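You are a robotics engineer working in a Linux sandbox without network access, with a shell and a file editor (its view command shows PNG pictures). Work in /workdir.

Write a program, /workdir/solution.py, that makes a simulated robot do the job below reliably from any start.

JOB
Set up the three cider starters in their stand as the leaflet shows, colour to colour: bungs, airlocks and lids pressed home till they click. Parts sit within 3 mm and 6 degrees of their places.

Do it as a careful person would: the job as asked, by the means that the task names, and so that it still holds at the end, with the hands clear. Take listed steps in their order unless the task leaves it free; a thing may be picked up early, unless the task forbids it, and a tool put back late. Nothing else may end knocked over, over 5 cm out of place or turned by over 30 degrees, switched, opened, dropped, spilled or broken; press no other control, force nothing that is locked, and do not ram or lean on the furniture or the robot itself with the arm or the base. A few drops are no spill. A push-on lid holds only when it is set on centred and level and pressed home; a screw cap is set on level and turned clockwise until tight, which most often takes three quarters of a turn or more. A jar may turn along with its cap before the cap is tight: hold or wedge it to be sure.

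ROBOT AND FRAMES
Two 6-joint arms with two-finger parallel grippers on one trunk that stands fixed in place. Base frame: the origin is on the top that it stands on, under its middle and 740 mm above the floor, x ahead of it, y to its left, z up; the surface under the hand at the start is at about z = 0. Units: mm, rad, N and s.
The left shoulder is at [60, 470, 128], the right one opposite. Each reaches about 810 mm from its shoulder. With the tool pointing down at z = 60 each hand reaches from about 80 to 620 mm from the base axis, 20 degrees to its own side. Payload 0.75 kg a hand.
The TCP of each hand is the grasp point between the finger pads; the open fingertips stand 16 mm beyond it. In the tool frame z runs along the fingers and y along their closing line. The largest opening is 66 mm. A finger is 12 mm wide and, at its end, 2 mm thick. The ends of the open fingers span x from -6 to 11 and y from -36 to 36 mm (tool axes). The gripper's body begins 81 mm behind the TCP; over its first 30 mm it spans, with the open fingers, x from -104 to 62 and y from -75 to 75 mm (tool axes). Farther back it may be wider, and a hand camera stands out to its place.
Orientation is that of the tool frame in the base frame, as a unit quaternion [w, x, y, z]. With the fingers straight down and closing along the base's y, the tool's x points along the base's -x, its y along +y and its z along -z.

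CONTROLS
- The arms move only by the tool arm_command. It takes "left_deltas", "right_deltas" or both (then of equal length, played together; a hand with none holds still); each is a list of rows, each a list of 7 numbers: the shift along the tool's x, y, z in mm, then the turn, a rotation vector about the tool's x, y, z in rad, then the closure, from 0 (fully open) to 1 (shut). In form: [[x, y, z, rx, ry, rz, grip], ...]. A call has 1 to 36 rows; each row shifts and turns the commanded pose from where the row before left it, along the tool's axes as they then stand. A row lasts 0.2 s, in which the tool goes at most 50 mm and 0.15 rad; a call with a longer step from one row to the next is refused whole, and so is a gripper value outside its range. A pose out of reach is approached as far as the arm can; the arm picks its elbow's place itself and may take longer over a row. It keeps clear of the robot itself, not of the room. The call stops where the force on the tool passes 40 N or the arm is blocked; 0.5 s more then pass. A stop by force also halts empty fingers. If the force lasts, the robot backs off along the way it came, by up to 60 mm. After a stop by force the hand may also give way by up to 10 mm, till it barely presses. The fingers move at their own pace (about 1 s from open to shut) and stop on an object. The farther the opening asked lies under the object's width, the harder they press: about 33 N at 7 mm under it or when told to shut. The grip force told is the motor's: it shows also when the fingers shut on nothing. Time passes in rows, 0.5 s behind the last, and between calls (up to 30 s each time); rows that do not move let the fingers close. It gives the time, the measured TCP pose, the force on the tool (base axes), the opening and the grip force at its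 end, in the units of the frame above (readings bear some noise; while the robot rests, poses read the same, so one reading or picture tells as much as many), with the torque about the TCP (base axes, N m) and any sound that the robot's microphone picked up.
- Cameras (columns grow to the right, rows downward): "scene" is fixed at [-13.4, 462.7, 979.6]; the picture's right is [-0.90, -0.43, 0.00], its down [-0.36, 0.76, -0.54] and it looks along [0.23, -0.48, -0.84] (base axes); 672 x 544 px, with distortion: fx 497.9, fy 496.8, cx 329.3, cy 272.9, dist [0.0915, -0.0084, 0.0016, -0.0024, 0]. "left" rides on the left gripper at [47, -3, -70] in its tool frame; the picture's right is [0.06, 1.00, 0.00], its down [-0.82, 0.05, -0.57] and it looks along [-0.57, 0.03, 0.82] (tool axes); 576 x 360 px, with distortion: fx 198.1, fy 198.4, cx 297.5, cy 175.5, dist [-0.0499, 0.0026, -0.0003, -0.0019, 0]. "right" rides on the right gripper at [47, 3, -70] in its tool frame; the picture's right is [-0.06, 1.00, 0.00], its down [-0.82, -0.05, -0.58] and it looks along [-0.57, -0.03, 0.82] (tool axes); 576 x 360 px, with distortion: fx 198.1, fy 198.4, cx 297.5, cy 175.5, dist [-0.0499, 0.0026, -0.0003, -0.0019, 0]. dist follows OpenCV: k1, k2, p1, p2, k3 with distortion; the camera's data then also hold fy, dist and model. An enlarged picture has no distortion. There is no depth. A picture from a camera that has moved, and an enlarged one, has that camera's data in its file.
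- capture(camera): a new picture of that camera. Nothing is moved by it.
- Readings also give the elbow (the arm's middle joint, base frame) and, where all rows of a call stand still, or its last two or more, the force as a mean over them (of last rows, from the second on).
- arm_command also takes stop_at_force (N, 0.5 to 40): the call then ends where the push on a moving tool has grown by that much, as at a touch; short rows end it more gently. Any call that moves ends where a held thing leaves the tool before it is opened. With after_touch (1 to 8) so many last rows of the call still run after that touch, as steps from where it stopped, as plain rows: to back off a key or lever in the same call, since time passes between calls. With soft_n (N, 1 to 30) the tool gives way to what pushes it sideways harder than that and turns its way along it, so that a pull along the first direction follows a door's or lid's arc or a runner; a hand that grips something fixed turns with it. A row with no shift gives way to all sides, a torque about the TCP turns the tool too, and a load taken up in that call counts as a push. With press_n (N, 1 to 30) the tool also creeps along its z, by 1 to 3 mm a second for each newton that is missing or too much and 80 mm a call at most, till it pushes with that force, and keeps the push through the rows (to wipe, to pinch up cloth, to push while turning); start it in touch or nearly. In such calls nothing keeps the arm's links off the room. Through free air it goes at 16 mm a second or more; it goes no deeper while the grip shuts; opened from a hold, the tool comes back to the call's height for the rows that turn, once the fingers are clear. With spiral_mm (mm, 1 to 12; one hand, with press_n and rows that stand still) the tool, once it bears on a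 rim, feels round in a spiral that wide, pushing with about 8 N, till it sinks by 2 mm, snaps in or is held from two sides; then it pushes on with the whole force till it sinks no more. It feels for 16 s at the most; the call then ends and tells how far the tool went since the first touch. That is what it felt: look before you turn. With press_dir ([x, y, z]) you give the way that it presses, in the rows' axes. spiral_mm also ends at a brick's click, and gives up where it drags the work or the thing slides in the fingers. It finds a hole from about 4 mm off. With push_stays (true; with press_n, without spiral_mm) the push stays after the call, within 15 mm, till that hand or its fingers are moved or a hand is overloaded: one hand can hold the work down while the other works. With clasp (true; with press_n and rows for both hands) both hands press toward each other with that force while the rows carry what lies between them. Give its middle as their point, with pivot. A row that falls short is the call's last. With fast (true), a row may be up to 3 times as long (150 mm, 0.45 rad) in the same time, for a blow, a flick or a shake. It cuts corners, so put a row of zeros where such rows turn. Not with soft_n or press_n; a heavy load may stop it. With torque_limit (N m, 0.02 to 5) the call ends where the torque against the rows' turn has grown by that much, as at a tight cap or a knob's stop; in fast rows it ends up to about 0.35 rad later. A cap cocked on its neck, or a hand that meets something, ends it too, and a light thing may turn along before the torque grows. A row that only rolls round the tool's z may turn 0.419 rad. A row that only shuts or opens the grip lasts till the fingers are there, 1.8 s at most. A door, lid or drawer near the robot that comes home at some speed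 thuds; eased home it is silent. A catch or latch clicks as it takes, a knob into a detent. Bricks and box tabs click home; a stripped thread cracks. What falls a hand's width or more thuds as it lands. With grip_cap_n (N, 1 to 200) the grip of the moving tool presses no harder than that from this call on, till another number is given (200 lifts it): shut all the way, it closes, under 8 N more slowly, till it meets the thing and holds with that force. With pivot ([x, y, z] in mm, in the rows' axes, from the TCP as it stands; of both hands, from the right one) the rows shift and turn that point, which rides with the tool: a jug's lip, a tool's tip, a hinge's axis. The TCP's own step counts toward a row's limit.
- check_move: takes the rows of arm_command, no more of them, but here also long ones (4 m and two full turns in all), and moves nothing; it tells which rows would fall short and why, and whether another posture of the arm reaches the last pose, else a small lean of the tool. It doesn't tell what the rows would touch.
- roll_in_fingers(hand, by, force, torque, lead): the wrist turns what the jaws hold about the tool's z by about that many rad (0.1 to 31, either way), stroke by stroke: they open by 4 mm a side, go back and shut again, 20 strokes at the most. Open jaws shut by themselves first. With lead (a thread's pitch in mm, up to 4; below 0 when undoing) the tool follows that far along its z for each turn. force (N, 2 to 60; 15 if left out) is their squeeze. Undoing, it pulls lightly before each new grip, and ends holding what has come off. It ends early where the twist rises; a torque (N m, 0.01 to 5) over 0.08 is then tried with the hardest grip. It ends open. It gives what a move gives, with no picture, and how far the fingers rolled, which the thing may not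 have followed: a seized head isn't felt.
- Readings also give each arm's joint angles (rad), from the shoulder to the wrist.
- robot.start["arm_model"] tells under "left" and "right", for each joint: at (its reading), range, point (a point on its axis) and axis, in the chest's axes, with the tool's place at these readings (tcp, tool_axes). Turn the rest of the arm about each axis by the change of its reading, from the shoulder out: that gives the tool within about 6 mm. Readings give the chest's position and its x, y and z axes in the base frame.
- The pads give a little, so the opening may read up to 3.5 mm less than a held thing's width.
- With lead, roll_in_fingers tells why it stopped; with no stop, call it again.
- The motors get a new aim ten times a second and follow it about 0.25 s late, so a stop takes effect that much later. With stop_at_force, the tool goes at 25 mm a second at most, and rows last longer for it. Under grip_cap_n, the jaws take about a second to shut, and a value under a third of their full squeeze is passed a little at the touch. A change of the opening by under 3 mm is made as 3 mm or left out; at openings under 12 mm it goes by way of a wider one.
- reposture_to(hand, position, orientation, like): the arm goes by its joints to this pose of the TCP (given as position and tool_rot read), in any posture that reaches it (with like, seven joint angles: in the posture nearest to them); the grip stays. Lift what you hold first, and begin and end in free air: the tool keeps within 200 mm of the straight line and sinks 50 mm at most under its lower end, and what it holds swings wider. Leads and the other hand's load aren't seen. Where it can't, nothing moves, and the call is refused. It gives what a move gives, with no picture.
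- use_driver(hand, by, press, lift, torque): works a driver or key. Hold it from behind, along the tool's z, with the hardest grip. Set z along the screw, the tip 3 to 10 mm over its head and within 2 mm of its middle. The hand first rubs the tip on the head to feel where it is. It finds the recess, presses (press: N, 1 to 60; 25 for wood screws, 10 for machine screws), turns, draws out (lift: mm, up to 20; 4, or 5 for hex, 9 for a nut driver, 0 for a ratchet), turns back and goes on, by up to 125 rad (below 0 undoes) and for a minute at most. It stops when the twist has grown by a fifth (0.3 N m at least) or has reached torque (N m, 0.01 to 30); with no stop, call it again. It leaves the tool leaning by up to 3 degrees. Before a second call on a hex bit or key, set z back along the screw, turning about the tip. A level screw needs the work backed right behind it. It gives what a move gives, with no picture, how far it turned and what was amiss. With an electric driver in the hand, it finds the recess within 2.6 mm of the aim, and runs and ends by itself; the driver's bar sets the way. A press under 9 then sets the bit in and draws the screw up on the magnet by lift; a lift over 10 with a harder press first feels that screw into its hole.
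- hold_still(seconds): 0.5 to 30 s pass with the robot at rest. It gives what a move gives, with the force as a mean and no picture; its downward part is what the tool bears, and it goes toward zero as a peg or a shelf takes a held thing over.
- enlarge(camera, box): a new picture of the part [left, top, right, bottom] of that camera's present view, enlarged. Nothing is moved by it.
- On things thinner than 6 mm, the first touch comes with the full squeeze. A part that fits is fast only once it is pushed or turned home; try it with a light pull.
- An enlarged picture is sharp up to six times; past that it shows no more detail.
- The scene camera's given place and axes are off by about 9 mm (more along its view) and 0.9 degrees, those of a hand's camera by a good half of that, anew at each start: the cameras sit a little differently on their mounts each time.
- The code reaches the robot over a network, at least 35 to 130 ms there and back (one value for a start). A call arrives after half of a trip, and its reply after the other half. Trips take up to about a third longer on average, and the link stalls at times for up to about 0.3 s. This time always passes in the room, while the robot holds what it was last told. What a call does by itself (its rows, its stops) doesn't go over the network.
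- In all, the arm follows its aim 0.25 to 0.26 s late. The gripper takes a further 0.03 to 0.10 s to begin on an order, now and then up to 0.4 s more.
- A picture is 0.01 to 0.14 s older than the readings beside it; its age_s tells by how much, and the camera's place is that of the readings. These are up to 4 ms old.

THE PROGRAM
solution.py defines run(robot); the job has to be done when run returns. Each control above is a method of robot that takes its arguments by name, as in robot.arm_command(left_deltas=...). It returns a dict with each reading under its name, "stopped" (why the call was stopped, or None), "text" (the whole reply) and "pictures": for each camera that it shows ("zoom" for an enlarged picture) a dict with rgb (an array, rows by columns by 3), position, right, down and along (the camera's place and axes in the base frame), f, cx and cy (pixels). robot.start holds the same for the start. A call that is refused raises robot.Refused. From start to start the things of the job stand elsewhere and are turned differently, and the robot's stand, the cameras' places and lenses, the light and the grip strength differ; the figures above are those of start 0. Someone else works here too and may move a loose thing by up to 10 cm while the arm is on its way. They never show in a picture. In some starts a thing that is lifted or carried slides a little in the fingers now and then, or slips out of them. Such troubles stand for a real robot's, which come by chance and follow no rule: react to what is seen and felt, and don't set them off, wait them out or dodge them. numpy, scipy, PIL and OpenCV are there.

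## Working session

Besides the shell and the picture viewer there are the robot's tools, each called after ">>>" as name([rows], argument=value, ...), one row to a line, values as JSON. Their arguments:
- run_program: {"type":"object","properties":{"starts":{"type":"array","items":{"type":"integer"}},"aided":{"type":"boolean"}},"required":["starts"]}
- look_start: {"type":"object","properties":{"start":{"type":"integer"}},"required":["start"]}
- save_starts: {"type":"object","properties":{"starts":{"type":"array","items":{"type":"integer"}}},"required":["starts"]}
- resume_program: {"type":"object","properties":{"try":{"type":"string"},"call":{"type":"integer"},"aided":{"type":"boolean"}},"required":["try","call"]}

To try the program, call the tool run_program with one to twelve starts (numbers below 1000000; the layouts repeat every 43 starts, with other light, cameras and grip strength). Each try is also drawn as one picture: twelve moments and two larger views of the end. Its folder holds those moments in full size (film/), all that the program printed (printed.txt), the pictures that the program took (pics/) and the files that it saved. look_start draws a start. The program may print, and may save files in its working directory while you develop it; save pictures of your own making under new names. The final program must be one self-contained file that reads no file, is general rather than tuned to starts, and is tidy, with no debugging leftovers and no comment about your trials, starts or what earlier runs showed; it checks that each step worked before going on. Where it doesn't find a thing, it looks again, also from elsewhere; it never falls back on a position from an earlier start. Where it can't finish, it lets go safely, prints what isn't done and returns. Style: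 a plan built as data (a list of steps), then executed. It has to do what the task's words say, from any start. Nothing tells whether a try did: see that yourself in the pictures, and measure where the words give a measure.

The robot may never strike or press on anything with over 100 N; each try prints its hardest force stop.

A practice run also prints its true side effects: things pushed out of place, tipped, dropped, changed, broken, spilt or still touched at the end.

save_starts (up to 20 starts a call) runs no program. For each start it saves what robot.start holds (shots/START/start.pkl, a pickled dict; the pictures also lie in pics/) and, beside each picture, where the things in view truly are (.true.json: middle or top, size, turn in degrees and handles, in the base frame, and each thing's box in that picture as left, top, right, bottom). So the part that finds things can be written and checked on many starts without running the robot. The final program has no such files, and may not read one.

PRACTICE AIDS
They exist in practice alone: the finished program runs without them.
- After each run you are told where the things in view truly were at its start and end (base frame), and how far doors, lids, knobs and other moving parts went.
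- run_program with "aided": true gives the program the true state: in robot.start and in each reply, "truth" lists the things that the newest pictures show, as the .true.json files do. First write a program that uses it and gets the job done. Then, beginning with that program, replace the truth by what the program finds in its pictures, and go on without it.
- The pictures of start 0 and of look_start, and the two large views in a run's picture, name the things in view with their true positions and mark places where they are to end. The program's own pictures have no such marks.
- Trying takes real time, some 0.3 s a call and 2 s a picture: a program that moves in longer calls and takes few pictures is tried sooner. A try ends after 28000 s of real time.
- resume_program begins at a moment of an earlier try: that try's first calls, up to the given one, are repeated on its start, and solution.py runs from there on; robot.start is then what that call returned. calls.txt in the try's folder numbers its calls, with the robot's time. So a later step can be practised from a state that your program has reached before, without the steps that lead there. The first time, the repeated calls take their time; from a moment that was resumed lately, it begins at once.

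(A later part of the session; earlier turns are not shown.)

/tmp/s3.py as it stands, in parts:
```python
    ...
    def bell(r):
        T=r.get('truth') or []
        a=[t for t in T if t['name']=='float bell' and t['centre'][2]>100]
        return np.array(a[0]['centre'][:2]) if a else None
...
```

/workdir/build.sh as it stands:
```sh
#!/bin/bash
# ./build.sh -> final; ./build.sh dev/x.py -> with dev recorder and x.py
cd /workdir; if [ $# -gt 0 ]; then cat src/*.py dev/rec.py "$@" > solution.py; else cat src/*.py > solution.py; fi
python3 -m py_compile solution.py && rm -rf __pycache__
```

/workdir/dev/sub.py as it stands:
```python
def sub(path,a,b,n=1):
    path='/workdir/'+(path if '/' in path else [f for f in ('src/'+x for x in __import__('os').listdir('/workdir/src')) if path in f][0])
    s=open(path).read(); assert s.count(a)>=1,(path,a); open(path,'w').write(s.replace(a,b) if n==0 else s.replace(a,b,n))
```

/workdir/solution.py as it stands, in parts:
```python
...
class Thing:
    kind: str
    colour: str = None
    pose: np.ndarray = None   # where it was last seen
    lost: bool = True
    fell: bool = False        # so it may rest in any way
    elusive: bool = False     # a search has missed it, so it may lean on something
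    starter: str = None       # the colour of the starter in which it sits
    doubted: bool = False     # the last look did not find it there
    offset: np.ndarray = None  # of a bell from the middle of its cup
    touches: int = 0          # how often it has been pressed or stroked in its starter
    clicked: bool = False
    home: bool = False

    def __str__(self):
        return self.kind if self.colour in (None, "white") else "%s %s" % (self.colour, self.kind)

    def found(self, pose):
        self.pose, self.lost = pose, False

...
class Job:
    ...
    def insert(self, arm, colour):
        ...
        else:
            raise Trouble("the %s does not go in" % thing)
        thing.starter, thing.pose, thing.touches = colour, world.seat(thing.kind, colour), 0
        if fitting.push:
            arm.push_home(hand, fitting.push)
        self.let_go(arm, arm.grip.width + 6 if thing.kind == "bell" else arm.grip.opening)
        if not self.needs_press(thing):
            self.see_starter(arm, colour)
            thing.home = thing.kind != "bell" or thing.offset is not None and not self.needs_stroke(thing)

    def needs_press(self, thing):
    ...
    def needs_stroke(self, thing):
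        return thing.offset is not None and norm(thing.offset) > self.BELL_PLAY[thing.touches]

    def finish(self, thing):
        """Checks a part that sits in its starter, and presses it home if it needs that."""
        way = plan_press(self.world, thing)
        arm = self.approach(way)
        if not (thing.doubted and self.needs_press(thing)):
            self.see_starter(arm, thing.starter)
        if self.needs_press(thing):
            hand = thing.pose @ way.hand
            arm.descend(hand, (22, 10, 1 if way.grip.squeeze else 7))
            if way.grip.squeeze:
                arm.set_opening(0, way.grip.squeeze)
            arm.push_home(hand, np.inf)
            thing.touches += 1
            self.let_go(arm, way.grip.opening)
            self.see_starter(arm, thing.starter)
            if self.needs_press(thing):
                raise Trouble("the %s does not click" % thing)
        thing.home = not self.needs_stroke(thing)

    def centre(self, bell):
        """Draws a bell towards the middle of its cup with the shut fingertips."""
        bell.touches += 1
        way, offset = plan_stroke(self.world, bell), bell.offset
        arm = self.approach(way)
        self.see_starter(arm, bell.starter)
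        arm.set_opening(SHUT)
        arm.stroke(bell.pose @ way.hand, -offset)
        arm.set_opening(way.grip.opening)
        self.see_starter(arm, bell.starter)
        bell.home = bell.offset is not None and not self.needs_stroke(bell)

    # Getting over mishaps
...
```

>>> resume_program(try="029_start43", call=290, aided=true)

```text
start 43: the program ran to its end; ended at 702 s after 354 calls; force stops 0; side effects: none; picture: runs/034_start43/film.png
truly, at the start (base frame, mm): bottle stand middle [218.0, -155.0, 16.0], turned -159.0 degrees; yellow starter bottle middle [405.0, 260.0, 61.0], turned -155.0 degrees; float bell middle [454.0, -4.0, 17.0], turned -93.0 degrees; green starter bottle middle [469.0, 162.0, 61.0], turned -68.0 degrees; float bell middle [337.0, -383.0, 17.0], turned 102.0 degrees; red starter bottle middle [89.0, 295.0, 61.0], turned -153.0 degrees; float bell middle [258.0, -553.0, 17.0], turned -107.0 degrees; yellow bung middle [410.0, 55.0, 13.0], turned -137.0 degrees; yellow airlock middle [484.0, -462.0, 17.0], turned 35.0 degrees; yellow airlock lid middle [245.0, -493.0, 6.0], turned -7.0 degrees; green bung middle [219.0, 162.0, 13.0], turned 51.0 degrees; green airlock middle [436.0, -223.0, 17.0], turned -120.0 degrees; green airlock lid middle [260.0, -310.0, 6.0], turned 55.0 degrees; red bung middle [246.0, 93.0, 13.0], turned -117.0 degrees; red airlock middle [269.0, -421.0, 17.0], turned -20.0 degrees; red airlock lid middle [137.0, -338.0, 6.0], turned -44.0 degrees
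truly, at the end (base frame, mm): bottle stand middle [218.0, -155.0, 16.0], turned -159.0 degrees; yellow starter bottle middle [306.0, -124.0, 69.0], turned 148.0 degrees; float bell middle [305.0, -125.0, 165.0], turned -69.0 degrees; green starter bottle middle [469.0, 162.0, 61.0], turned -68.0 degrees; float bell middle [337.0, -383.0, 17.0], turned 102.0 degrees; red starter bottle middle [89.0, 295.0, 61.0], turned -153.0 degrees; float bell middle [258.0, -553.0, 17.0], turned -107.0 degrees; yellow bung middle [306.0, -124.0, 131.0], turned -134.0 degrees; yellow airlock middle [306.0, -124.0, 157.0], turned -90.0 degrees; yellow airlock lid middle [245.0, -493.0, 6.0], turned -7.0 degrees; green bung middle [219.0, 162.0, 13.0], turned 51.0 degrees; green airlock middle [436.0, -223.0, 17.0], turned -120.0 degrees; green airlock lid middle [260.0, -310.0, 6.0], turned 55.0 degrees; red bung middle [246.0, 93.0, 13.0], turned -117.0 degrees; red airlock middle [269.0, -421.0, 17.0], turned -20.0 degrees; red airlock lid middle [137.0, -338.0, 6.0], turned -44.0 degrees
  out d 1.9 dir -173 r lean -0/12 left 0.4 got [ 4.4 -0.3] now 2.7
d 2.7 dir  -20 r lean 4/0 left -0.0 got [0.4 0.1] now 2.4
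d 2.4 dir  -18 r lean 4/0 left -0.3 got [1.3 0.6] now 1.2
ROUND 0 strokes 2 end 1.2
  out d 1.2 dir   -0 r lean 4/1 left -0.4 got [ 0.8 -0.9] now 0.8
  out d 0.8 dir   -2 r lean 4/1 left -0.1 got [ 2.1 -0.7] now 2.3
  out d 2.3 dir   -1 r lean 4/1 left -0.2 got [1.  0.4] now 2.9
d 2.9 dir -100 r lean -0/12 left -0.4 got [1.3 1.1] now 2.0
ROUND 1 strokes 1 end 2.0
  out d 2.0 dir -100 r lean -1/13 left -0.1 got [ 1.3 -0.1] now 0.8
  out d 0.8 dir -100 r lean -0/12 left -0.2 got [ 1.1 -0.5] now 0.6
  out d 0.6 dir -100 r lean 0/12 left -3.6 got [-0.3  0.2] now 0.4
ROUND 2 strokes 0 end 0.4
  out d 0.4 dir  177 r lean -1/4 left -0.6 got [3.3 0.1] now 3.2
d 3.2 dir  -58 r lean 3/0 left -0.6 got [ 0.8 -0.4] now 2.5
d 2.5 dir  -98 r lean 0/12 left -0.1 got [0.5 0.8] now 2.1
ROUND 3 strokes 2 end 2.1
  out d 2.1 dir  -56 r lean 4/0 left -0.5 got [ 2.3 -0.5] now 1.3
  out d 1.3 dir  -56 r lean 4/1 left -0.8 got [0.8 0.2] now 1.5
  out d 1.5 dir  -56 r lean 4/0 left -0.4 got [ 1.2 -0.2] now 2.6
d 2.6 dir -162 r lean -0/12 left -1.2 got [ 0.9 -0.4] now 1.8
ROUND 4 strokes 1 end 1.8
calls 354 t 702.4
```

```bash
cd /workdir && sed -n 1,415p src/20_vision.py
```

```text
# ------------------------------------------------------------------ shapes

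def rings(*profile):
    """Points on circles about z, given as (radius, height)."""
    t = np.linspace(0, 2 * np.pi, 48, endpoint=False)
    return np.vstack([np.c_[r * np.cos(t), r * np.sin(t), np.full(len(t), z)] for r, z in profile])


@dataclass
class Edge:
    """A feature to look for: a convex body's outline, or with `inner` a line that has that point inside."""
    points: np.ndarray
    ink: str = "own"
    inner: np.ndarray = None
    seen_from: str = None      # "side", "above" or "below", if the body hides the line from elsewhere

    def moved(self, shift=0, scale=1):
        inner = None if self.inner is None else self.inner * scale + shift
        return replace(self, points=self.points * scale + shift, inner=inner)


def rim(radius, z, seen_from=None):
    points = rings((radius, z))
    return Edge(np.r_[points, points[:1]], "any", np.array([0, 0, z]), seen_from)


def finger_edges(opening):
    line = np.array([[14.9, 17.6, -20], [7.7, 1.5, 16], [7.7, 0, 16], [-2.3, 0, 16], [-15.2, 3.6, -20]])
    line = line + Y * opening / 2
    return [Edge(line * [1, s, 1], "dark", (line[0] + line[4]) * [0.5, 0.5 * s, 0.5]) for s in (1, -1)]


SOCKETS = {"yellow": -95.0, "green": 0.0, "red": 95.0}
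OUTLINES = {
    "stand": [Edge(grid([-150, 150], [-48, 48], [-16, 16]), "wood")]
    + [Edge(grid([x - 35, x + 35], [-46, -35], [16.2]), colour) for colour, x in SOCKETS.items()],
    "bottle": [Edge(rings((26, -57), (26, 16.5)), "any"), Edge(rings((28.2, -25), (28.2, 5)), "any"),
               rim(28.2, -25, "side"), rim(28.2, 4.5, "side"), rim(26, 16.5, "side")],
    "bung": [Edge(rings((16.5, -1.2), (16.5, 11.8), (15.3, 13))), Edge(rings((10.3, -13.2), (11.7, -10), (11.7, -1.2))),
             rim(4.4, 11.8, "above")],
    "airlock": [Edge(rings((16.8, -13.1), (16.8, 33))), Edge(rings((2.9, -33), (4, -30), (4, -13.1)))],
    "bell": [Edge(rings((10.9, -16.9), (10.9, 16), (9.8, 16.9))), rim(8.6, -16.9, "below")],
    "lid": [Edge(rings((20.5, -5.5), (20.5, 4.5), (19.5, 5.5))), rim(17.5, -5.5, "below")],
}
CLOSE_UPS = dict(OUTLINES, **{
    "stand": OUTLINES["stand"] + [rim(31, 16).moved([x, 4, 0]) for x in SOCKETS.values()],
    "bottle": [Edge(rings((28, -25), (28, 19)), "any"), rim(12, 60), rim(17, 61)] + OUTLINES["bottle"][2:],
})
LYING_BOTTLE = [Edge(rings((28, -61), (28, 19)), "any"), Edge(rings((15.5, 43), (17, 53), (17, 61)), "any"),
                *OUTLINES["bottle"][2:]]
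# What shows of a starter, by its topmost part, over its foot on the table.
COLUMN = Edge(rings((16.5, 130), (16.8, 144), (16.8, 190)))
STARTERS = {
    "bottle": [edge.moved(FITTINGS["bottle"].height * Z) for edge in CLOSE_UPS["bottle"]],
    "bung": [OUTLINES["bung"][0].moved(FITTINGS["bung"].height * Z), rim(4.4, 142.8, "above")],
    "airlock": [COLUMN, rim(14.3, 190), rim(16.8, 190, "side")],
    "bell": [COLUMN, rim(14.3, 190), rim(16.8, 190, "side")],
    "lid": [COLUMN, OUTLINES["lid"][0].moved(FITTINGS["lid"].height * Z)],
}
BELL_TOP = [Edge(rings((10.75, 181.3)), "white")]
# How things can rest on the table, as (degrees of tilt, height of the middle); the usual way comes first.
RESTS = {
    "stand": [(0, 16)], "holder": [(0, 13)], "leaflet": [(0, 0)],
    "bottle": [(0, 61), (90, 28)],
    "bung": [(0, 13), (90, 16.5), (180, 13), (63, 15.2)],
    "airlock": [(90, 17), (180, 33)],
    "bell": [(0, 17), (90, 11), (180, 17)],
    "lid": [(0, 5.5), (90, 20.5), (180, 5.5)],
}
# The cells of the table, and what the fixtures look like from above: their height, probes (ink, weight,
# points), the yaws to try and the score that they have to reach.
TABLE = (span(-160, 840), span(-900, 900))
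PATTERNS = {
    "stand": (32, [*((colour, 0.25, grid(span(x - 30, x + 30), [-42, -39])) for colour, x in SOCKETS.items()),
                   ("wood", 0.25, grid(span(-140, 140, 8), [-28, 40])),
                   ("wood", -0.25, grid(span(-140, 140, 8), [-66, 66]))], span(0, 357, 3), 0.55),
    "holder": (26, [("level", 1, grid(span(-80, 80), [-17, -13, 13, 17])),
                    ("level", -0.8, grid(span(-80, 80), [-27, 27])),
                    ("level", 0.6, grid([-80, -72, -28, 28, 72, 80], span(-12, 12))),
                    ("level", -0.2, grid([-90, 90], span(-16, 16))),
                    ("level", -0.6, grid([-55, 0, 55], [0]))], span(0, 175, 5), 0.5),
    "leaflet": (0, [("white", 1, grid([6, 14], span(-200, 200, 8))),
                    ("white", -1, grid([-6, -14], span(-200, 200, 8))),
                    ("table", 0.5, grid([-14, 14], [-230, -220, 220, 230])),
                    ("table", 0.5, grid([-14], span(-200, 200, 8)))], span(-40, 40, 2), 0.9),
}
LEAFLET_LEAN = 0.33


def close_up(kind, pose):
    return LYING_BOTTLE if kind == "bottle" and tilt(pose) > 0.8 else CLOSE_UPS[kind]


# ------------------------------------------------------------------ vision

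class View:
    """One picture, its camera's pose, and how strongly each pixel shows each colour ("ink")."""

    def __init__(self, picture, light=None):
        self.rgb = np.asarray(picture["rgb"])
        self.size = np.array(self.rgb.shape[1::-1])
        axes = np.c_[picture["right"], picture["down"], picture["along"]]
        self.pose = frame(picture["position"], Rotation.from_matrix(axes).as_matrix())
        self.focal = np.array([picture["f"], picture.get("fy", picture["f"])])
        self.middle = np.array([picture["cx"], picture["cy"]])
        self.distortion = picture.get("dist", [0] * 5)
        self.enlarged = not any(self.distortion)
        self.lenient = False   # whether any contrast may stand in for a faint colour
        self.light = self.table_light() if light is None else light
        self.ink = self.inks()

    def shades(self):
        smooth = cv2.GaussianBlur(self.rgb.astype(np.float32), (0, 0), 0.8) + 4
        red, green, blue = np.moveaxis(smooth, 2, 0)
        return np.log(red / green), np.log(blue / green), green

    def table_light(self):
        """The table's tint and brightness, against which all colours are judged."""
        a, b, level = self.shades()
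        table = (a > 0) & (a < 0.3) & (b < -0.15) & (b > -0.5) & (level > 0.55 * np.percentile(level, 85))
        table |= table.sum() < 500
        return np.array([np.median(c[table]) for c in (a, b, level)], np.float32)

    def inks(self):
        a, b, level = self.shades()
        a, b, level = a - self.light[0], b - self.light[1], level / self.light[2]
        ink = {
            "red": ramp(a, 0.2, 0.5) * ramp(b, -0.2, 0) * ramp(level * np.exp(a), 0.22, 0.4),
            "green": ramp(-a, 0.2, 0.4) * ramp(-b, -0.2, -0.05),
            "yellow": ramp(-b, 0.12, 0.36) * ramp(-abs(a - 0.06), -0.3, -0.15),
            "white": ramp(b, 0.05, 0.17) * ramp(level, 0.4, 0.6) * ramp(-abs(a + 0.1), -0.25, -0.15),
            "wood": ramp(-level, -0.75, -0.55) * ramp(a, -0.05, 0.05),
            "table": ramp(-abs(a), -0.14, -0.08) * ramp(-abs(b), -0.16, -0.09) * ramp(level, 0.4, 0.55),
        }
        ink["level"] = ramp(level / cv2.GaussianBlur(level, (0, 0), 12), 0.6, 1.4)
        ink["juice"] = np.maximum.reduce([ramp(-b, 0.1, 0.3), ink["red"], ink["green"]])
        ink["dark"] = ramp(-level, -0.65, -0.42) * (1 - ink["juice"]) * ramp(-a, -0.2, -0.08)
        dark = cv2.morphologyEx(np.uint8(ink["dark"] > 0.6), cv2.MORPH_OPEN, np.ones((5, 5)))
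        _, labels = cv2.connectedComponents(dark)
        fingers = np.isin(labels, np.r_[labels[-1], labels[:, 0], labels[:, -1]]) & (labels > 0)
        ink["blocked"] = cv2.dilate(np.uint8(fingers), np.ones((7, 7)))
        return {name: (value * 255.0).astype(np.uint8) for name, value in ink.items()}

    def distort(self, flat):
        k1, k2, p1, p2, _ = self.distortion
        x, y = flat[..., 0], flat[..., 1]
        r = np.minimum(x * x + y * y, 6)
        skewed = np.stack([2 * p1 * x * y + p2 * (r + 2 * x * x), p1 * (r + 2 * y * y) + 2 * p2 * x * y], -1)
        return flat * (1 + k1 * r + k2 * r * r)[..., None] + skewed

    def local(self, points):
        return (points - origin(self.pose)) @ self.pose[:3, :3]

    def project(self, points):
        local = self.local(points)
        flat = np.clip(local[..., :2] / np.maximum(local[..., 2:], 1e-3), -4, 4)
        return self.distort(flat) * self.focal + self.middle

    def ground(self, pixel, z):
        """Where the ray through a pixel meets the height z; None if it does not go down."""
        flat = seen = (np.asarray(pixel) - self.middle) / self.focal
        for _ in range(8):
            flat = flat + seen - self.distort(flat)
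        ray = unit(self.pose[:3, :3] @ np.r_[flat, 1])
        return origin(self.pose) + ray * (z - self.pose[2, 3]) / ray[2] if ray[2] < -0.2 else None

    def sample(self, image, pixels):
        flat = pixels.reshape(-1, 2).astype(np.float32)
        padded = np.resize(flat, (len(flat) // 1024 + 1, 1024, 2))
        values = cv2.remap(image, padded, None, cv2.INTER_LINEAR, borderMode=cv2.BORDER_REPLICATE)
        return values.reshape(-1, *image.shape[2:])[:len(flat)].reshape(pixels.shape[:-1] + image.shape[2:]) / 255.0

    def inside(self, pixels):
        return ((pixels > 3) & (pixels < self.size - 4)).all(-1)

    def sees(self, pixels):
        return self.inside(pixels) & (self.sample(self.ink["blocked"], pixels) < 0.5)

    def hull(self, edge, pose):
        """The corners of a convex body's outline; None if it reaches behind the camera."""
        local = self.local(place(pose, edge.points))
        if local[:, 2].min() < 8:
            return None
        flat = (local[:, :2] / local[:, 2:] * 500).astype(np.float32)
        return edge.points[cv2.convexHull(flat, returnPoints=False)[:, 0]]

    def contour(self, edges, colour, pose):
        """Points along a shape's edges: (ink, points in the shape's frame, pixels, outward normals)."""
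        found = []
        hulls = [None if e.inner is not None else self.hull(e, pose) for e in edges]
        for edge, hull in zip(edges, hulls):
            if edge.inner is None and hull is None:
                continue
            line = edge.points if hull is None else np.r_[hull, hull[:1]]
            local = self.local(place(pose, line))
            depth = np.maximum(local[:, 2:], 8)
            run = np.r_[0, np.cumsum(norm(np.diff(local[:, :2] / depth, axis=0)))] * self.focal[0]
            count = int(np.clip(run[-1] / 2.5, 12, 140))
            at = (np.arange(count) + 0.5) * run[-1] / count
            k = np.clip(np.searchsorted(run, at) - 1, 0, len(line) - 2)
            share = ((at - run[k]) / np.maximum(run[k + 1] - run[k], 1e-9))[:, None]
            share = share * depth[k] / (share * depth[k] + (1 - share) * depth[k + 1])
            points = line[k] + share * (line[k + 1] - line[k])
            pixels = self.project(place(pose, points))
            along = unit(self.project(place(pose, points + 0.05 * unit(line[k + 1] - line[k]))) - pixels)
            normals = along[:, ::-1] * [1, -1]
            keep = self.inside(pixels)
            if hull is None:
                outward = self.project(place(pose, points + 0.01 * (points - edge.inner))) - pixels
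                normals = normals * np.sign((normals * outward).sum(1))[:, None]
                if edge.seen_from:
                    sight = unit(place(inverse(pose), origin(self.pose)[None]) - points)
                    keep &= {"side": (unit(points - edge.inner) * sight).sum(1) > 0.02,
                             "above": sight[:, 2] > 0.45, "below": sight[:, 2] < -0.45}[edge.seen_from]
            for other, body in zip(edges, hulls):
                if hull is not None and body is not None and other is not edge and other.ink == edge.ink:
                    polygon = self.project(place(pose, body)).astype(np.float32)
                    keep &= [cv2.pointPolygonTest(polygon, tuple(p), True) < -1.0 for p in pixels]
            found.append((colour if edge.ink == "own" else edge.ink, points, pixels, normals, keep))
        return found

    def step(self, ink, pixels, normals, width=2.0):
        """How much the ink falls off across the given contour points."""
        def fall(image):
            return self.sample(image, pixels - normals * width) - self.sample(image, pixels + normals * width)

        if ink == "any":
            return np.minimum(norm(fall(self.rgb)) * 1000 / self.light[2], 1)
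        if self.lenient and ink in COLOURS + ("white",):
            return np.maximum(fall(self.ink[ink]), self.step("any", pixels, normals, width) / 2)
        return fall(self.ink[ink])

    def nearest_edges(self, ink, pixels, normals, reach):
        """The offsets along the normals to the edges in the picture, and which of them are clear."""
        offsets = np.arange(-reach, reach + 0.1, 0.5)
        across = normals[:, None]
        line = pixels[:, None] + across * offsets[:, None]
        strength = sum(self.step(ink, line, across, width) for width in (1.0, 2.0)) / 2
        best = np.argmax(strength * (1 - 0.4 * (offsets / reach) ** 2), 1)
        offset = offsets[best]
        for _ in range(2):
            line = pixels[:, None] + across * (offset[:, None] + span(-3, 3, 0.5))[..., None]
            colours = self.sample(self.rgb, line)
            outer = colours[:, -3:].mean(1, keepdims=True)
            contrast = colours[:, :3].mean(1, keepdims=True) - outer
            share = np.clip(((colours - outer) * contrast).sum(2) / ((contrast ** 2).sum(2) + 1e-9), 0, 1)
            offset = offset + np.clip((share.sum(1) - 6.5) / 2, -1, 1)
        return offset, (strength.max(1) > 0.25) & (norm(contrast[:, 0]) * 255 > 0.07 * self.light[2])

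    def trace(self, edges, colour, pose, reach):
        """Matches a shape's contour: (points, pixels found, normals, points in sight, points in all)."""
        parts, in_sight, total = [np.zeros((0, 7))], 0, 0
        for ink, points, pixels, normals, keep in self.contour(edges, colour, pose):
            total += (keep | ~self.inside(pixels)).sum()
            if ink != "dark":
                keep = keep & self.sees(pixels)
            if keep.any():
                points, pixels, normals = points[keep], pixels[keep], normals[keep]
                offset, clear = self.nearest_edges(ink, pixels, normals, reach)
                parts.append(np.c_[points, pixels + normals * offset[:, None], normals][clear])
                in_sight += keep.sum()
        return (*np.split(np.vstack(parts), [3, 5], axis=1), in_sight, total)

    def silhouette(self, edges, pose):
        mask = np.zeros(self.rgb.shape[:2], np.uint8)
        for hull in (self.hull(e, pose) for e in edges if e.inner is None):
            if hull is not None:
                cv2.fillPoly(mask, [np.round(self.project(place(pose, hull)) * 8).astype(np.int32)], 1, shift=3)
        return mask > 0

    def block(self, edges, pose):
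        """Marks what a shape hides as out of sight."""
        self.ink["blocked"] |= 255 * cv2.dilate(np.uint8(self.silhouette(edges, pose)), np.ones((9, 9)))


@dataclass
class Fit:
    """A fitted pose; `support` is the share of the contour in sight that lies on edges in the picture."""
    pose: np.ndarray
    support: float = 0.0
    in_sight: float = 0.0
    merit: float = 0.0         # contour points on edges, less those that are not
    information: np.ndarray = None
    pull: np.ndarray = None


def fit_shape(views, edges, colour, guess, spread, reaches=(5, 3, 2), start=None):
    """Moves a shape from `guess`, which is good to `spread` (shift, turn), onto its edges in the views.

    In pictures that are not enlarged, blur may swell the shape by a fraction of a pixel."""
    prior = np.diag(1 / np.r_[spread, 1e-3 if any(view.enlarged for view in views) else 0.3] ** 2)
    pose, swell = guess if start is None else start, 0.0
    for reach in reaches:
        traces = [view.trace(edges, colour, pose, reach) for view in views]
        if sum(len(t[0]) for t in traces) < 8:
            return Fit(guess, in_sight=sum(t[3] for t in traces) / max(sum(t[4] for t in traces), 1))
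        for _ in range(2):
            steps = np.r_[np.zeros((1, 6)), np.diag([0.01] * 3 + [1e-4] * 3)]
            poses = nudge(pose, steps[:, :3], steps[:, 3:])
            misses = np.hstack([((view.project(place(poses, points)) - pixels) * normals).sum(-1)
                                for view, (points, pixels, normals, _, _) in zip(views, traces)])
            slope = np.c_[(misses[1:] - misses[0]).T / steps[1:].sum(1), np.ones(misses.shape[1])]
            miss = misses[0] + swell
            weight = 1 / (1 + (miss / (0.3 * reach)) ** 2) / 0.5 ** 2
            information, pull = slope.T @ (slope * weight[:, None]), slope.T @ (weight * miss)
            change = -np.linalg.solve(information + prior, pull + prior @ np.r_[gap(guess, pose), swell])
            pose, swell = nudge(pose, change[:3], change[3:6]), swell + change[6]
    pull = pull + information @ change
    pull[6] += prior[6, 6] * swell
    coupling = information[:6, 6] / (information[6, 6] + prior[6, 6])
    tolerance = np.clip(0.4 * norm(slope[:, :3]), 1.2, 3)
    in_sight, matched = sum(t[3] for t in traces), (abs(miss + slope @ change) < tolerance).sum()
    return Fit(pose, matched / in_sight, in_sight / sum(t[4] for t in traces), 2 * matched - in_sight,
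               information[:6, :6] - np.outer(coupling, information[6, :6]), pull[:6] - coupling * pull[6])


def best_shift(views, edges, colour, pose, shifts, width=2.0):
    """The pose, moved by that one of the shifts which puts most of the contour on edges."""
    score = np.zeros(len(shifts))
    for view in views:
        for ink, points, _, normals, keep in view.contour(edges, colour, pose):
            keep[1::2] = False
            if keep.any():
                pixels = view.project(place(pose, points[keep]) + shifts[:, None])
                score += (view.step(ink, pixels, normals[keep], width) * view.inside(pixels)).sum(1)
    return nudge(pose, shifts[np.argmax(score)])


def shifts_within(reach, step):
    return grid(span(-reach, reach, step), span(-reach, reach, step), [0])


def rest_poses(rests, yaws=12):
    """The poses over the origin in which a part rests in these ways."""
    return [frame(z * Z, rot(yaw * Z) @ rot(np.radians(degrees) * Y)) for degrees, z in rests
            for yaw in np.arange(yaws if 0 < degrees < 180 else 1) * 2 * np.pi / yaws]


def patches(view, ink):
    """The patches of an ink that could lie on the table nearby, as (mask, middle, place, area in mm2)."""
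    mask = cv2.morphologyEx(np.uint8(ink > 110), cv2.MORPH_CLOSE, np.ones((3, 3)))
    count, labels, stats, middles = cv2.connectedComponentsWithStats(mask)
    for k in range(1, count):
        spot = view.ground(middles[k], 15)
        if spot is not None and stats[k, 4] >= 50 and norm(local := view.local(spot)) < 620:
            yield np.uint8(labels == k), middles[k], spot, stats[k, 4] * local[2] ** 3 / norm(local) / view.focal.prod()


def blobs(view, colour):
    """The patches of one colour that could be a small part that lies free: (mask, middle)."""
    for mask, middle, _, area in patches(view, view.ink[colour]):
        if 220 < area < 2900:
            outline = cv2.findContours(mask, cv2.RETR_EXTERNAL, cv2.CHAIN_APPROX_SIMPLE)[0]
            blob = cv2.drawContours(np.zeros_like(mask), outline, -1, 1, -1)
            around = cv2.dilate(blob, np.ones((13, 13))) > cv2.dilate(blob, np.ones((7, 7)))
            if np.mean(np.maximum(view.ink["table"], view.ink["wood"])[around]) > 130:
                yield blob > 0, middle


def overlap(view, blob, kind, pose):
    shape = view.silhouette(OUTLINES[kind], pose)
    return (shape & blob).sum() / max((shape | blob).sum(), 1)


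def recognise(view, colour, blob, middle, doubt):
    """The kind of part that matches a blob best, as (overlap, kind, fit); the camera's pose is good to `doubt`."""
    best = (0, None, None)
    for kind in ("bell",) if colour == "white" else ("bung", "airlock", "lid"):
        guesses = [nudge(pose, view.ground(middle, pose[2, 3]) * [1, 1, 0]) for pose in rest_poses(RESTS[kind][:1])]
        scores = [overlap(view, blob, kind, pose) for pose in guesses]
        for k in np.argsort(scores)[::-1][:3]:
            if scores[k] > max(0.5, max(scores) - 0.1):
                spread = [10, 10, doubt[0], doubt[1], doubt[1], 0.3]
                fit = fit_shape([view], OUTLINES[kind], colour, guesses[k], spread, (4, 3, 2))
                score = overlap(view, blob, kind, fit.pose) * fit.support
                if score > best[0]:
                    best = (score, kind, fit)
    return best


def small_parts(view, doubt=(1.5, 0.01)):
    """The small parts that lie free in a view, as (score, kind, colour, fit)."""
    for colour in COLOURS + ("white",):
        for blob, middle in blobs(view, colour):
            score, kind, fit = recognise(view, colour, blob, middle, doubt)
            if kind and fit.in_sight > 0.6:
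                yield score, kind, colour, fit


def likely_rests(view, kind, colour, pixel, leaning):
    """The likeliest poses of a part near a pixel: resting on the table in any way, or leaning on something."""
    fits, large = [], kind == "bottle"
    poses, spread = rest_poses(RESTS[kind], 24 if large else 12), [5, 5, 0.5, 0.01, 0.01, 0.2]
    if leaning:
        poses = [nudge(pose, -underside(kind, pose) * Z) for pose in rest_poses(grid([30, 60, 120, 150], [0]))]
        spread = [5, 5, 1, 0.15, 0.15, 0.15]
    for pose in poses:
        edges, guess = close_up(kind, pose), nudge(pose, view.ground(pixel, pose[2, 3]) * [1, 1, 0])
        guess = best_shift([view], edges, colour, guess, shifts_within(32 if large else 8, 2))
        fits.append(fit_shape([view], edges, colour, guess, spread, (4, 3, 2)))
    return [fit.pose for fit in sorted(fits, key=lambda fit: -fit.merit)[:5]]


def banded(view, pose, colour):
    """Whether a bottle at this pose shows a band of this colour; None if it is seen too much from its top to tell."""
    if abs(unit(origin(view.pose) - origin(pose)) @ axis(pose)) > 0.85:
        return None
    band = place(pose, rings((28, -19), (28, -10), (28, -1)))
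    middles = place(pose, rings((0, -19), (0, -10), (0, -1)))
    pixels = view.project(band[(unit(band - middles) * unit(origin(view.pose) - band)).sum(1) > 0.2])
    own, white = (view.sample(view.ink[ink], pixels).sum() / max(len(pixels), 1) for ink in (colour, "white"))
    return own > 0.15 and own + white > 0.5
```

```bash
cd /workdir && sed -n 468,520p src/20_vision.py; cat src/30_kin.py src/50_calib.py
```

```text
    return best[1]


def bottle_votes(views, cells):
    """For upright bottles standing on the cells: how well the views agree, and the band's red and green."""
    votes, weights = np.zeros((len(cells), 3)), np.full(len(cells), 0.7)
    for view in views:
        towards = origin(view.pose) - cells - 50 * Z
        local = -towards @ view.pose[:3, :3]
        near = np.flatnonzero((local[:, 2] > 0.45 * norm(local)) & (norm(local) < 650) & (unit(towards)[:, 2] < 0.92))
        facing = np.arctan2(towards[near, 1], towards[near, 0])[:, None]

        def probe(ink, radius, angles, heights):
            a, z = grid(angles, heights).T
            ring = np.stack([radius * np.cos(facing + a), radius * np.sin(facing + a), z + 0 * facing], -1)
            return view.sample(view.ink[ink], view.project(cells[near, None] + ring))

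        seen = view.sees(view.project(cells[near] + 76 * Z)) & view.sees(view.project(cells[near] + 20 * Z))
        weights[near] += seen
        juicy = seen & (probe("juice", 18, [0, 2, 4], [76]).max(1) > 0.2)
        near, facing = near[juicy], facing[juicy]
        if len(near):
            red, green, yellow, white = (probe(ink, 28, span(-1.2, 1.2, 0.3), [42, 51, 60])
                                         for ink in ("red", "green", "yellow", "white"))
            band = np.minimum(red + green + yellow + white, 1).mean(1)
            band *= 0.3 + 0.7 * ramp((red + green + white).mean(1), 0.02, 0.15)
            top = probe("yellow", 20, span(0, 6, 0.8), [76]).mean(1)
            foot = probe("juice", 25, [-0.9, 0, 0.9], [12, 26]).mean(1)
            foot -= probe("juice", 36, [-1.5, 0, 1.5], [-2]).mean(1) / 2
            score = band * top * (0.4 + 0.6 * foot) * (1 - probe("juice", 35, [-1.5, 1.5], [25, 50, 75]).mean(1)) ** 2
            votes[near] += score[:, None] * np.c_[np.ones(len(near)), red.mean(1), green.mean(1)]
    return votes[:, 0] / weights, votes[:, 1:] / (votes[:, :1] + 1e-6)


def bottles(views):
    """The bottles that stand in the views, as (score, colour, pose), the surest first."""
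    cells = grid(*TABLE, [0])
    votes, bands = bottle_votes(views, cells)
    found = []
    while votes.max() > 0.04 and len(found) < 10:
        k = np.argmax(votes)
        pose = frame(cells[k] + 61 * Z)
        seen = facing(views, pose)
        pose = best_shift(seen, OUTLINES["bottle"], None, pose, shifts_within(12, 2), 1.5)
        fit = fit_shape(seen, OUTLINES["bottle"], None, pose, [5, 5, 0.1, 1e-3, 1e-3, 1e-3], (3, 2, 2))
        colour = COLOURS[np.argmax([0.025, bands[k, 1], bands[k, 0]])]
        found.append((2 * min(votes[k], 0.2) + fit.support, colour, fit.pose))
        votes[norm(cells - cells[k]) < 45] = 0
    return sorted((f for f in found if f[0] > 0.7), key=lambda f: -f[0])

# -------------------------------------------------------------- kinematics

class Chain:
    """One arm's six joints: pan, shoulder, elbow, roll, wrist and tool roll."""

    JOINTS = [0, 1, 3, 4, 5, 6]
    TOOL = np.array([[0, 0, 1.0], [0, 1, 0], [-1, 0, 0]])

    def __init__(self, model, chest):
        points, at = np.array(model["point"]), model["at"]
        side = np.sign(model["axis"][0][2])
        self.signs = np.array([side, 1, 1, side, 1, side])
        self.limits = np.array(model["range"])[self.JOINTS]
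        self.shoulder = points[1] + chest
        upper = points[3] - points[1]
        self.lengths = norm(np.array([upper, points[5] - points[3], model["tcp"] - points[5]]))
        self.bend = np.arctan2(upper @ heading(side * at[0]), upper[2]) - at[1]

    def angles(self, readings):
        return np.array(readings)[self.JOINTS] * self.signs

    def links(self, q):
        """The tool's pose, and each joint's axis and a point on it."""
        q = np.asarray(q)
        turn = lambda about, angle: rot(np.multiply.outer(angle, about))
        pan = turn(Z, q[..., 0])
        fore = pan @ turn(Y, q[..., 1] + q[..., 2] - np.pi / 2)
        hand = fore @ turn(X, q[..., 3]) @ turn(Y, q[..., 4])
        elbow = self.shoulder + self.lengths[0] * (pan @ turn(Y, q[..., 1] + self.bend))[..., 2]
        wrist = elbow + self.lengths[1] * fore[..., 0]
        pose = frame(wrist + self.lengths[2] * hand[..., 0], hand @ turn(X, q[..., 5]) @ self.TOOL)
        shoulder = np.broadcast_to(self.shoulder, elbow.shape)
        axes = np.stack([pan[..., 2], pan[..., 1], pan[..., 1], fore[..., 0], hand[..., 1], hand[..., 0]], -2)
        return pose, axes, np.stack([shoulder, shoulder, elbow, wrist, wrist, wrist], -2)

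    def pose(self, q):
        return self.links(q)[0]

    def jacobian(self, q):
        pose, axes, points = self.links(q)
        return np.swapaxes(np.concatenate([np.cross(axes, origin(pose)[..., None, :] - points), axes], -1), -1, -2)

    def solve(self, pose, flipped=False):
        """The joint angles for tool poses, with the elbow up; NaN where out of reach."""
        upper, fore, tool = self.lengths
        wrist = origin(pose) - tool * axis(pose) - self.shoulder
        pan, span = np.arctan2(wrist[..., 1], wrist[..., 0]), norm(wrist)
        with np.errstate(invalid="ignore"):
            at_shoulder = np.arccos((upper ** 2 + span ** 2 - fore ** 2) / (2 * upper * span))
            at_elbow = np.arccos((upper ** 2 + fore ** 2 - span ** 2) / (2 * upper * fore))
        lift = np.arccos(wrist[..., 2] / span) - at_shoulder - self.bend
        elbow = np.pi - at_elbow + self.bend
        forearm = rot(np.multiply.outer(pan, Z)) @ rot(np.multiply.outer(np.nan_to_num(lift + elbow) - np.pi / 2, Y))
        rest = np.swapaxes(forearm, -1, -2) @ pose[..., :3, :3] @ self.TOOL.T
        s = np.where(flipped, -1, 1)
        return np.stack([pan, lift, elbow, np.arctan2(s * rest[..., 1, 0], -s * rest[..., 2, 0]),
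                         s * np.arccos(np.clip(rest[..., 0, 0], -1, 1)),
                         np.arctan2(s * rest[..., 0, 1], s * rest[..., 0, 2])], -1)

    def room(self, q):
        """How far the joints are from their stops and from the stretched elbow."""
        low = np.maximum(self.limits[:, 0], [-9, -9, self.bend + 0.1, -9, -9, -9])
        return np.nan_to_num(np.minimum(q - low, self.limits[:, 1] - q).min(-1), nan=-1)



# ------------------------------------------------------------- calibration

@dataclass(eq=False)
class Landmark:
    """Something that stood still while it was seen: its pose, first guess and the spread of that guess."""
    pose: np.ndarray
    spread: np.ndarray
    round: bool = True

    def __post_init__(self):
        self.guess = self.pose


class Sighting:
    """What one fit says about a landmark's pose in the camera's frame."""

    def __init__(self, view, landmark, fit, in_hand=False):
        self.arm, self.q = view.arm, view.q
        self.landmark, self.in_hand, self.error = landmark, in_hand, np.inf
        self.seen = inverse(view.pose) @ fit.pose
        turn = np.kron(np.eye(2), view.pose[:3, :3].T)
        information, pull = turn @ fit.information @ turn.T, turn @ fit.pull
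        ray, noise = origin(self.seen), np.eye(6) * 0.01 ** 2 if in_hand else np.eye(6) * 0.04 ** 2
        noise[:3, :3] = np.eye(3) * (0.2 + 0.002 * norm(ray)) ** 2
        noise[:3, :3] += np.outer(ray, ray) * (0.004 + 4e-5 * norm(ray)) ** 2
        dull = np.linalg.inv(np.eye(6) + information @ noise)
        information = (dull @ information + information @ dull.T) / 2 + np.diag([1e-4] * 3 + [1] * 3)
        self.root = np.linalg.cholesky(information).T
        self.offset = np.linalg.solve(self.root.T, dull @ pull)

    def miss(self, camera):
        """The weighted miss, and its slope by a shift and turn of the landmark."""
        now = inverse(camera) @ self.landmark.pose
        change = gap(self.seen, now)
        if self.landmark.round:
            change[3:] = swing(axis(self.seen), axis(now))
        return self.root @ change + self.offset, self.root @ np.kron(np.eye(2), camera[:3, :3].T)


def calibrate(arms, sightings, limits=(4, 3)):
    """Adjusts the arms' errors and the landmarks to the sightings; misses beyond a limit count little."""
    count = len(Arm.ERROR_SPREAD)
    landmarks = list(dict.fromkeys(s.landmark for s in sightings))
    column = {landmark: 2 * count + 6 * k for k, landmark in enumerate(landmarks)}
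    spread = np.hstack([Arm.ERROR_SPREAD] * 2 + [landmark.spread for landmark in landmarks])
    probes = np.r_[np.zeros((1, count)), np.diag(Arm.ERROR_SPREAD * 1e-3)][:, None]
    for limit in limits:
        normal = np.diag(1 / spread ** 2)
        pull = normal @ np.hstack([arm.errors for arm in arms] + [gap(m.guess, m.pose) for m in landmarks])
        for index, arm in enumerate(arms):
            own = [s for s in sightings if s.arm is arm]
            if not own:
                continue
            cameras = arm.camera_pose(np.array([s.q for s in own]), arm.errors + probes)
            cameras[:, [s.in_hand for s in own]] = arm.camera_in_hand(arm.errors + probes)
            turns = cameras[1:, :, :3, :3] @ np.swapaxes(cameras[0, :, :3, :3], -1, -2)
            turns = turns[..., [2, 0, 1], [1, 2, 0]] / (Arm.ERROR_SPREAD * 1e-3)[:, None, None]
            shifts = (origin(cameras[1:]) - origin(cameras[0])) / (Arm.ERROR_SPREAD * 1e-3)[:, None, None]
            for k, sighting in enumerate(own):
                miss, slope = sighting.miss(cameras[0, k])
                lever = origin(sighting.landmark.pose) - origin(cameras[0, k])
                slope = np.c_[-slope @ np.c_[shifts[:, k] + np.cross(turns[:, k], lever), turns[:, k]].T, slope]
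                at = np.r_[index * count + np.arange(count), column[sighting.landmark] + np.arange(6)]
                sighting.error = norm(miss)
                weight = 1 / (1 + (sighting.error / limit) ** 2)
                normal[np.ix_(at, at)] += weight * slope.T @ slope
                pull[at] += weight * slope.T @ miss
        change = -spread * np.linalg.solve(normal * np.outer(spread, spread), pull * spread)
        for index, arm in enumerate(arms):
            arm.errors = arm.errors + change[index * count:][:count]
        for landmark, k in column.items():
            landmark.pose = nudge(landmark.pose, change[k:k + 3], change[k + 3:k + 6])
```

```bash
cd /workdir && python3 - <<'E'
exec(open('/workdir/dev/sub.py').read())
sub('job','''            thing.home = thing.kind != "bell" or thing.offset is not None and not self.needs_stroke(thing)
''','''            thing.home = thing.kind != "bell" or self.seen_centred(thing)
''')
sub('job','''        bell.home = bell.offset is not None and not self.needs_stroke(bell)
''','''        bell.home = self.seen_centred(bell)
''')
sub('job','''    def finish(self, thing):''','''    def seen_centred(self, bell):
        return bell.offset is not None and not self.needs_stroke(bell)

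    def finish(self, thing):''')
sub('world','''    pose: np.ndarray = None   # where it was last seen
    lost: bool = True
    fell: bool = False        # so it may rest in any way
    elusive: bool = False     # a search has missed it, so it may lean on something
    starter: str = None       # the colour of the starter in which it sits
    doubted: bool = False     # the last look did not find it there
    offset: np.ndarray = None  # of a bell from the middle of its cup
    touches: int = 0          # how often it has been pressed or stroked in its starter
''','''    pose: np.ndarray = None     # where it was last seen
    lost: bool = True
    fell: bool = False          # so it may rest in any way
    elusive: bool = False       # a search has missed it, so it may lean on something
    starter: str = None         # the colour of the starter in which it sits
    doubted: bool = False       # the last look did not find it there
    offset: np.ndarray = None   # of a bell from the middle of its cup
    touches: int = 0            # how often it has been pressed or stroked in its starter
''')
E
./build.sh && rm -rf old/src_035 && cp -r src old/src_035 && cp solution.py old/solution_035.py && awk 'length>120' solution.py | wc -l; wc -l solution.py; python3 -m pyflakes solution.py 2>&1 | head; grep -n "DEV\|pickle\|open(" solution.py; sed -n '/def insert/,/Getting over mishaps/p' solution.py | tail -68
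```

```text
0
2206 solution.py
python3.13: No module named pyflakes
            else:
                self.see_starter(arm, colour)
            hand = nudge(arm.aim(world.seat(thing.kind, colour)), peck)
            arm.descend(hand, [fitting.entry + h for h in (20, 9, 3) if fitting.entry + h < sight - 3])
            arm.lower(hand, fitting.let_go, fitting.ease)
            if thing.kind in ("bung", "lid"):
                self.see_held(arm)
            pose = inverse(world.seat(thing.kind, colour)) @ arm.pose @ arm.in_hand
            if pose[2, 3] < (fitting.entry + fitting.let_go) / 2 and tilt(pose) < 0.17:
                break
            arm.relax()
            arm.glide(nudge(hand, (fitting.entry + 15) * Z), 0.4)
            arm.wait()
            self.see_held(arm)
            if arm.astray:
                raise Trouble("the %s turned in the fingers" % thing)
        else:
            raise Trouble("the %s does not go in" % thing)
        thing.starter, thing.pose, thing.touches = colour, world.seat(thing.kind, colour), 0
        if fitting.push:
            arm.push_home(hand, fitting.push)
        self.let_go(arm, arm.grip.width + 6 if thing.kind == "bell" else arm.grip.opening)
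        if not self.needs_press(thing):
            self.see_starter(arm, colour)
            thing.home = thing.kind != "bell" or self.seen_centred(thing)

    def needs_press(self, thing):
        thing.clicked |= any(arm.clicked for arm in self.world.arms)
        return thing.kind in PRESSES and not thing.clicked and thing.touches < self.PRESS_TRIES

    def needs_stroke(self, thing):
        return thing.offset is not None and norm(thing.offset) > self.BELL_PLAY[thing.touches]

    def seen_centred(self, bell):
        return bell.offset is not None and not self.needs_stroke(bell)

    def finish(self, thing):
        """Checks a part that sits in its starter, and presses it home if it needs that."""
        way = plan_press(self.world, thing)
        arm = self.approach(way)
        if not (thing.doubted and self.needs_press(thing)):
            self.see_starter(arm, thing.starter)
        if self.needs_press(thing):
            hand = thing.pose @ way.hand
            arm.descend(hand, (22, 10, 1 if way.grip.squeeze else 7))
            if way.grip.squeeze:
                arm.set_opening(0, way.grip.squeeze)
            arm.push_home(hand, np.inf)
            thing.touches += 1
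            self.let_go(arm, way.grip.opening)
            self.see_starter(arm, thing.starter)
            if self.needs_press(thing):
                raise Trouble("the %s does not click" % thing)
        thing.home = not self.needs_stroke(thing)

    def centre(self, bell):
        """Draws a bell towards the middle of its cup with the shut fingertips."""
        bell.touches += 1
        way, offset = plan_stroke(self.world, bell), bell.offset
        arm = self.approach(way)
        self.see_starter(arm, bell.starter)
        arm.set_opening(SHUT)
        arm.stroke(bell.pose @ way.hand, -offset)
        arm.set_opening(way.grip.opening)
        self.see_starter(arm, bell.starter)
        bell.home = self.seen_centred(bell)

    # Getting over mishaps
```

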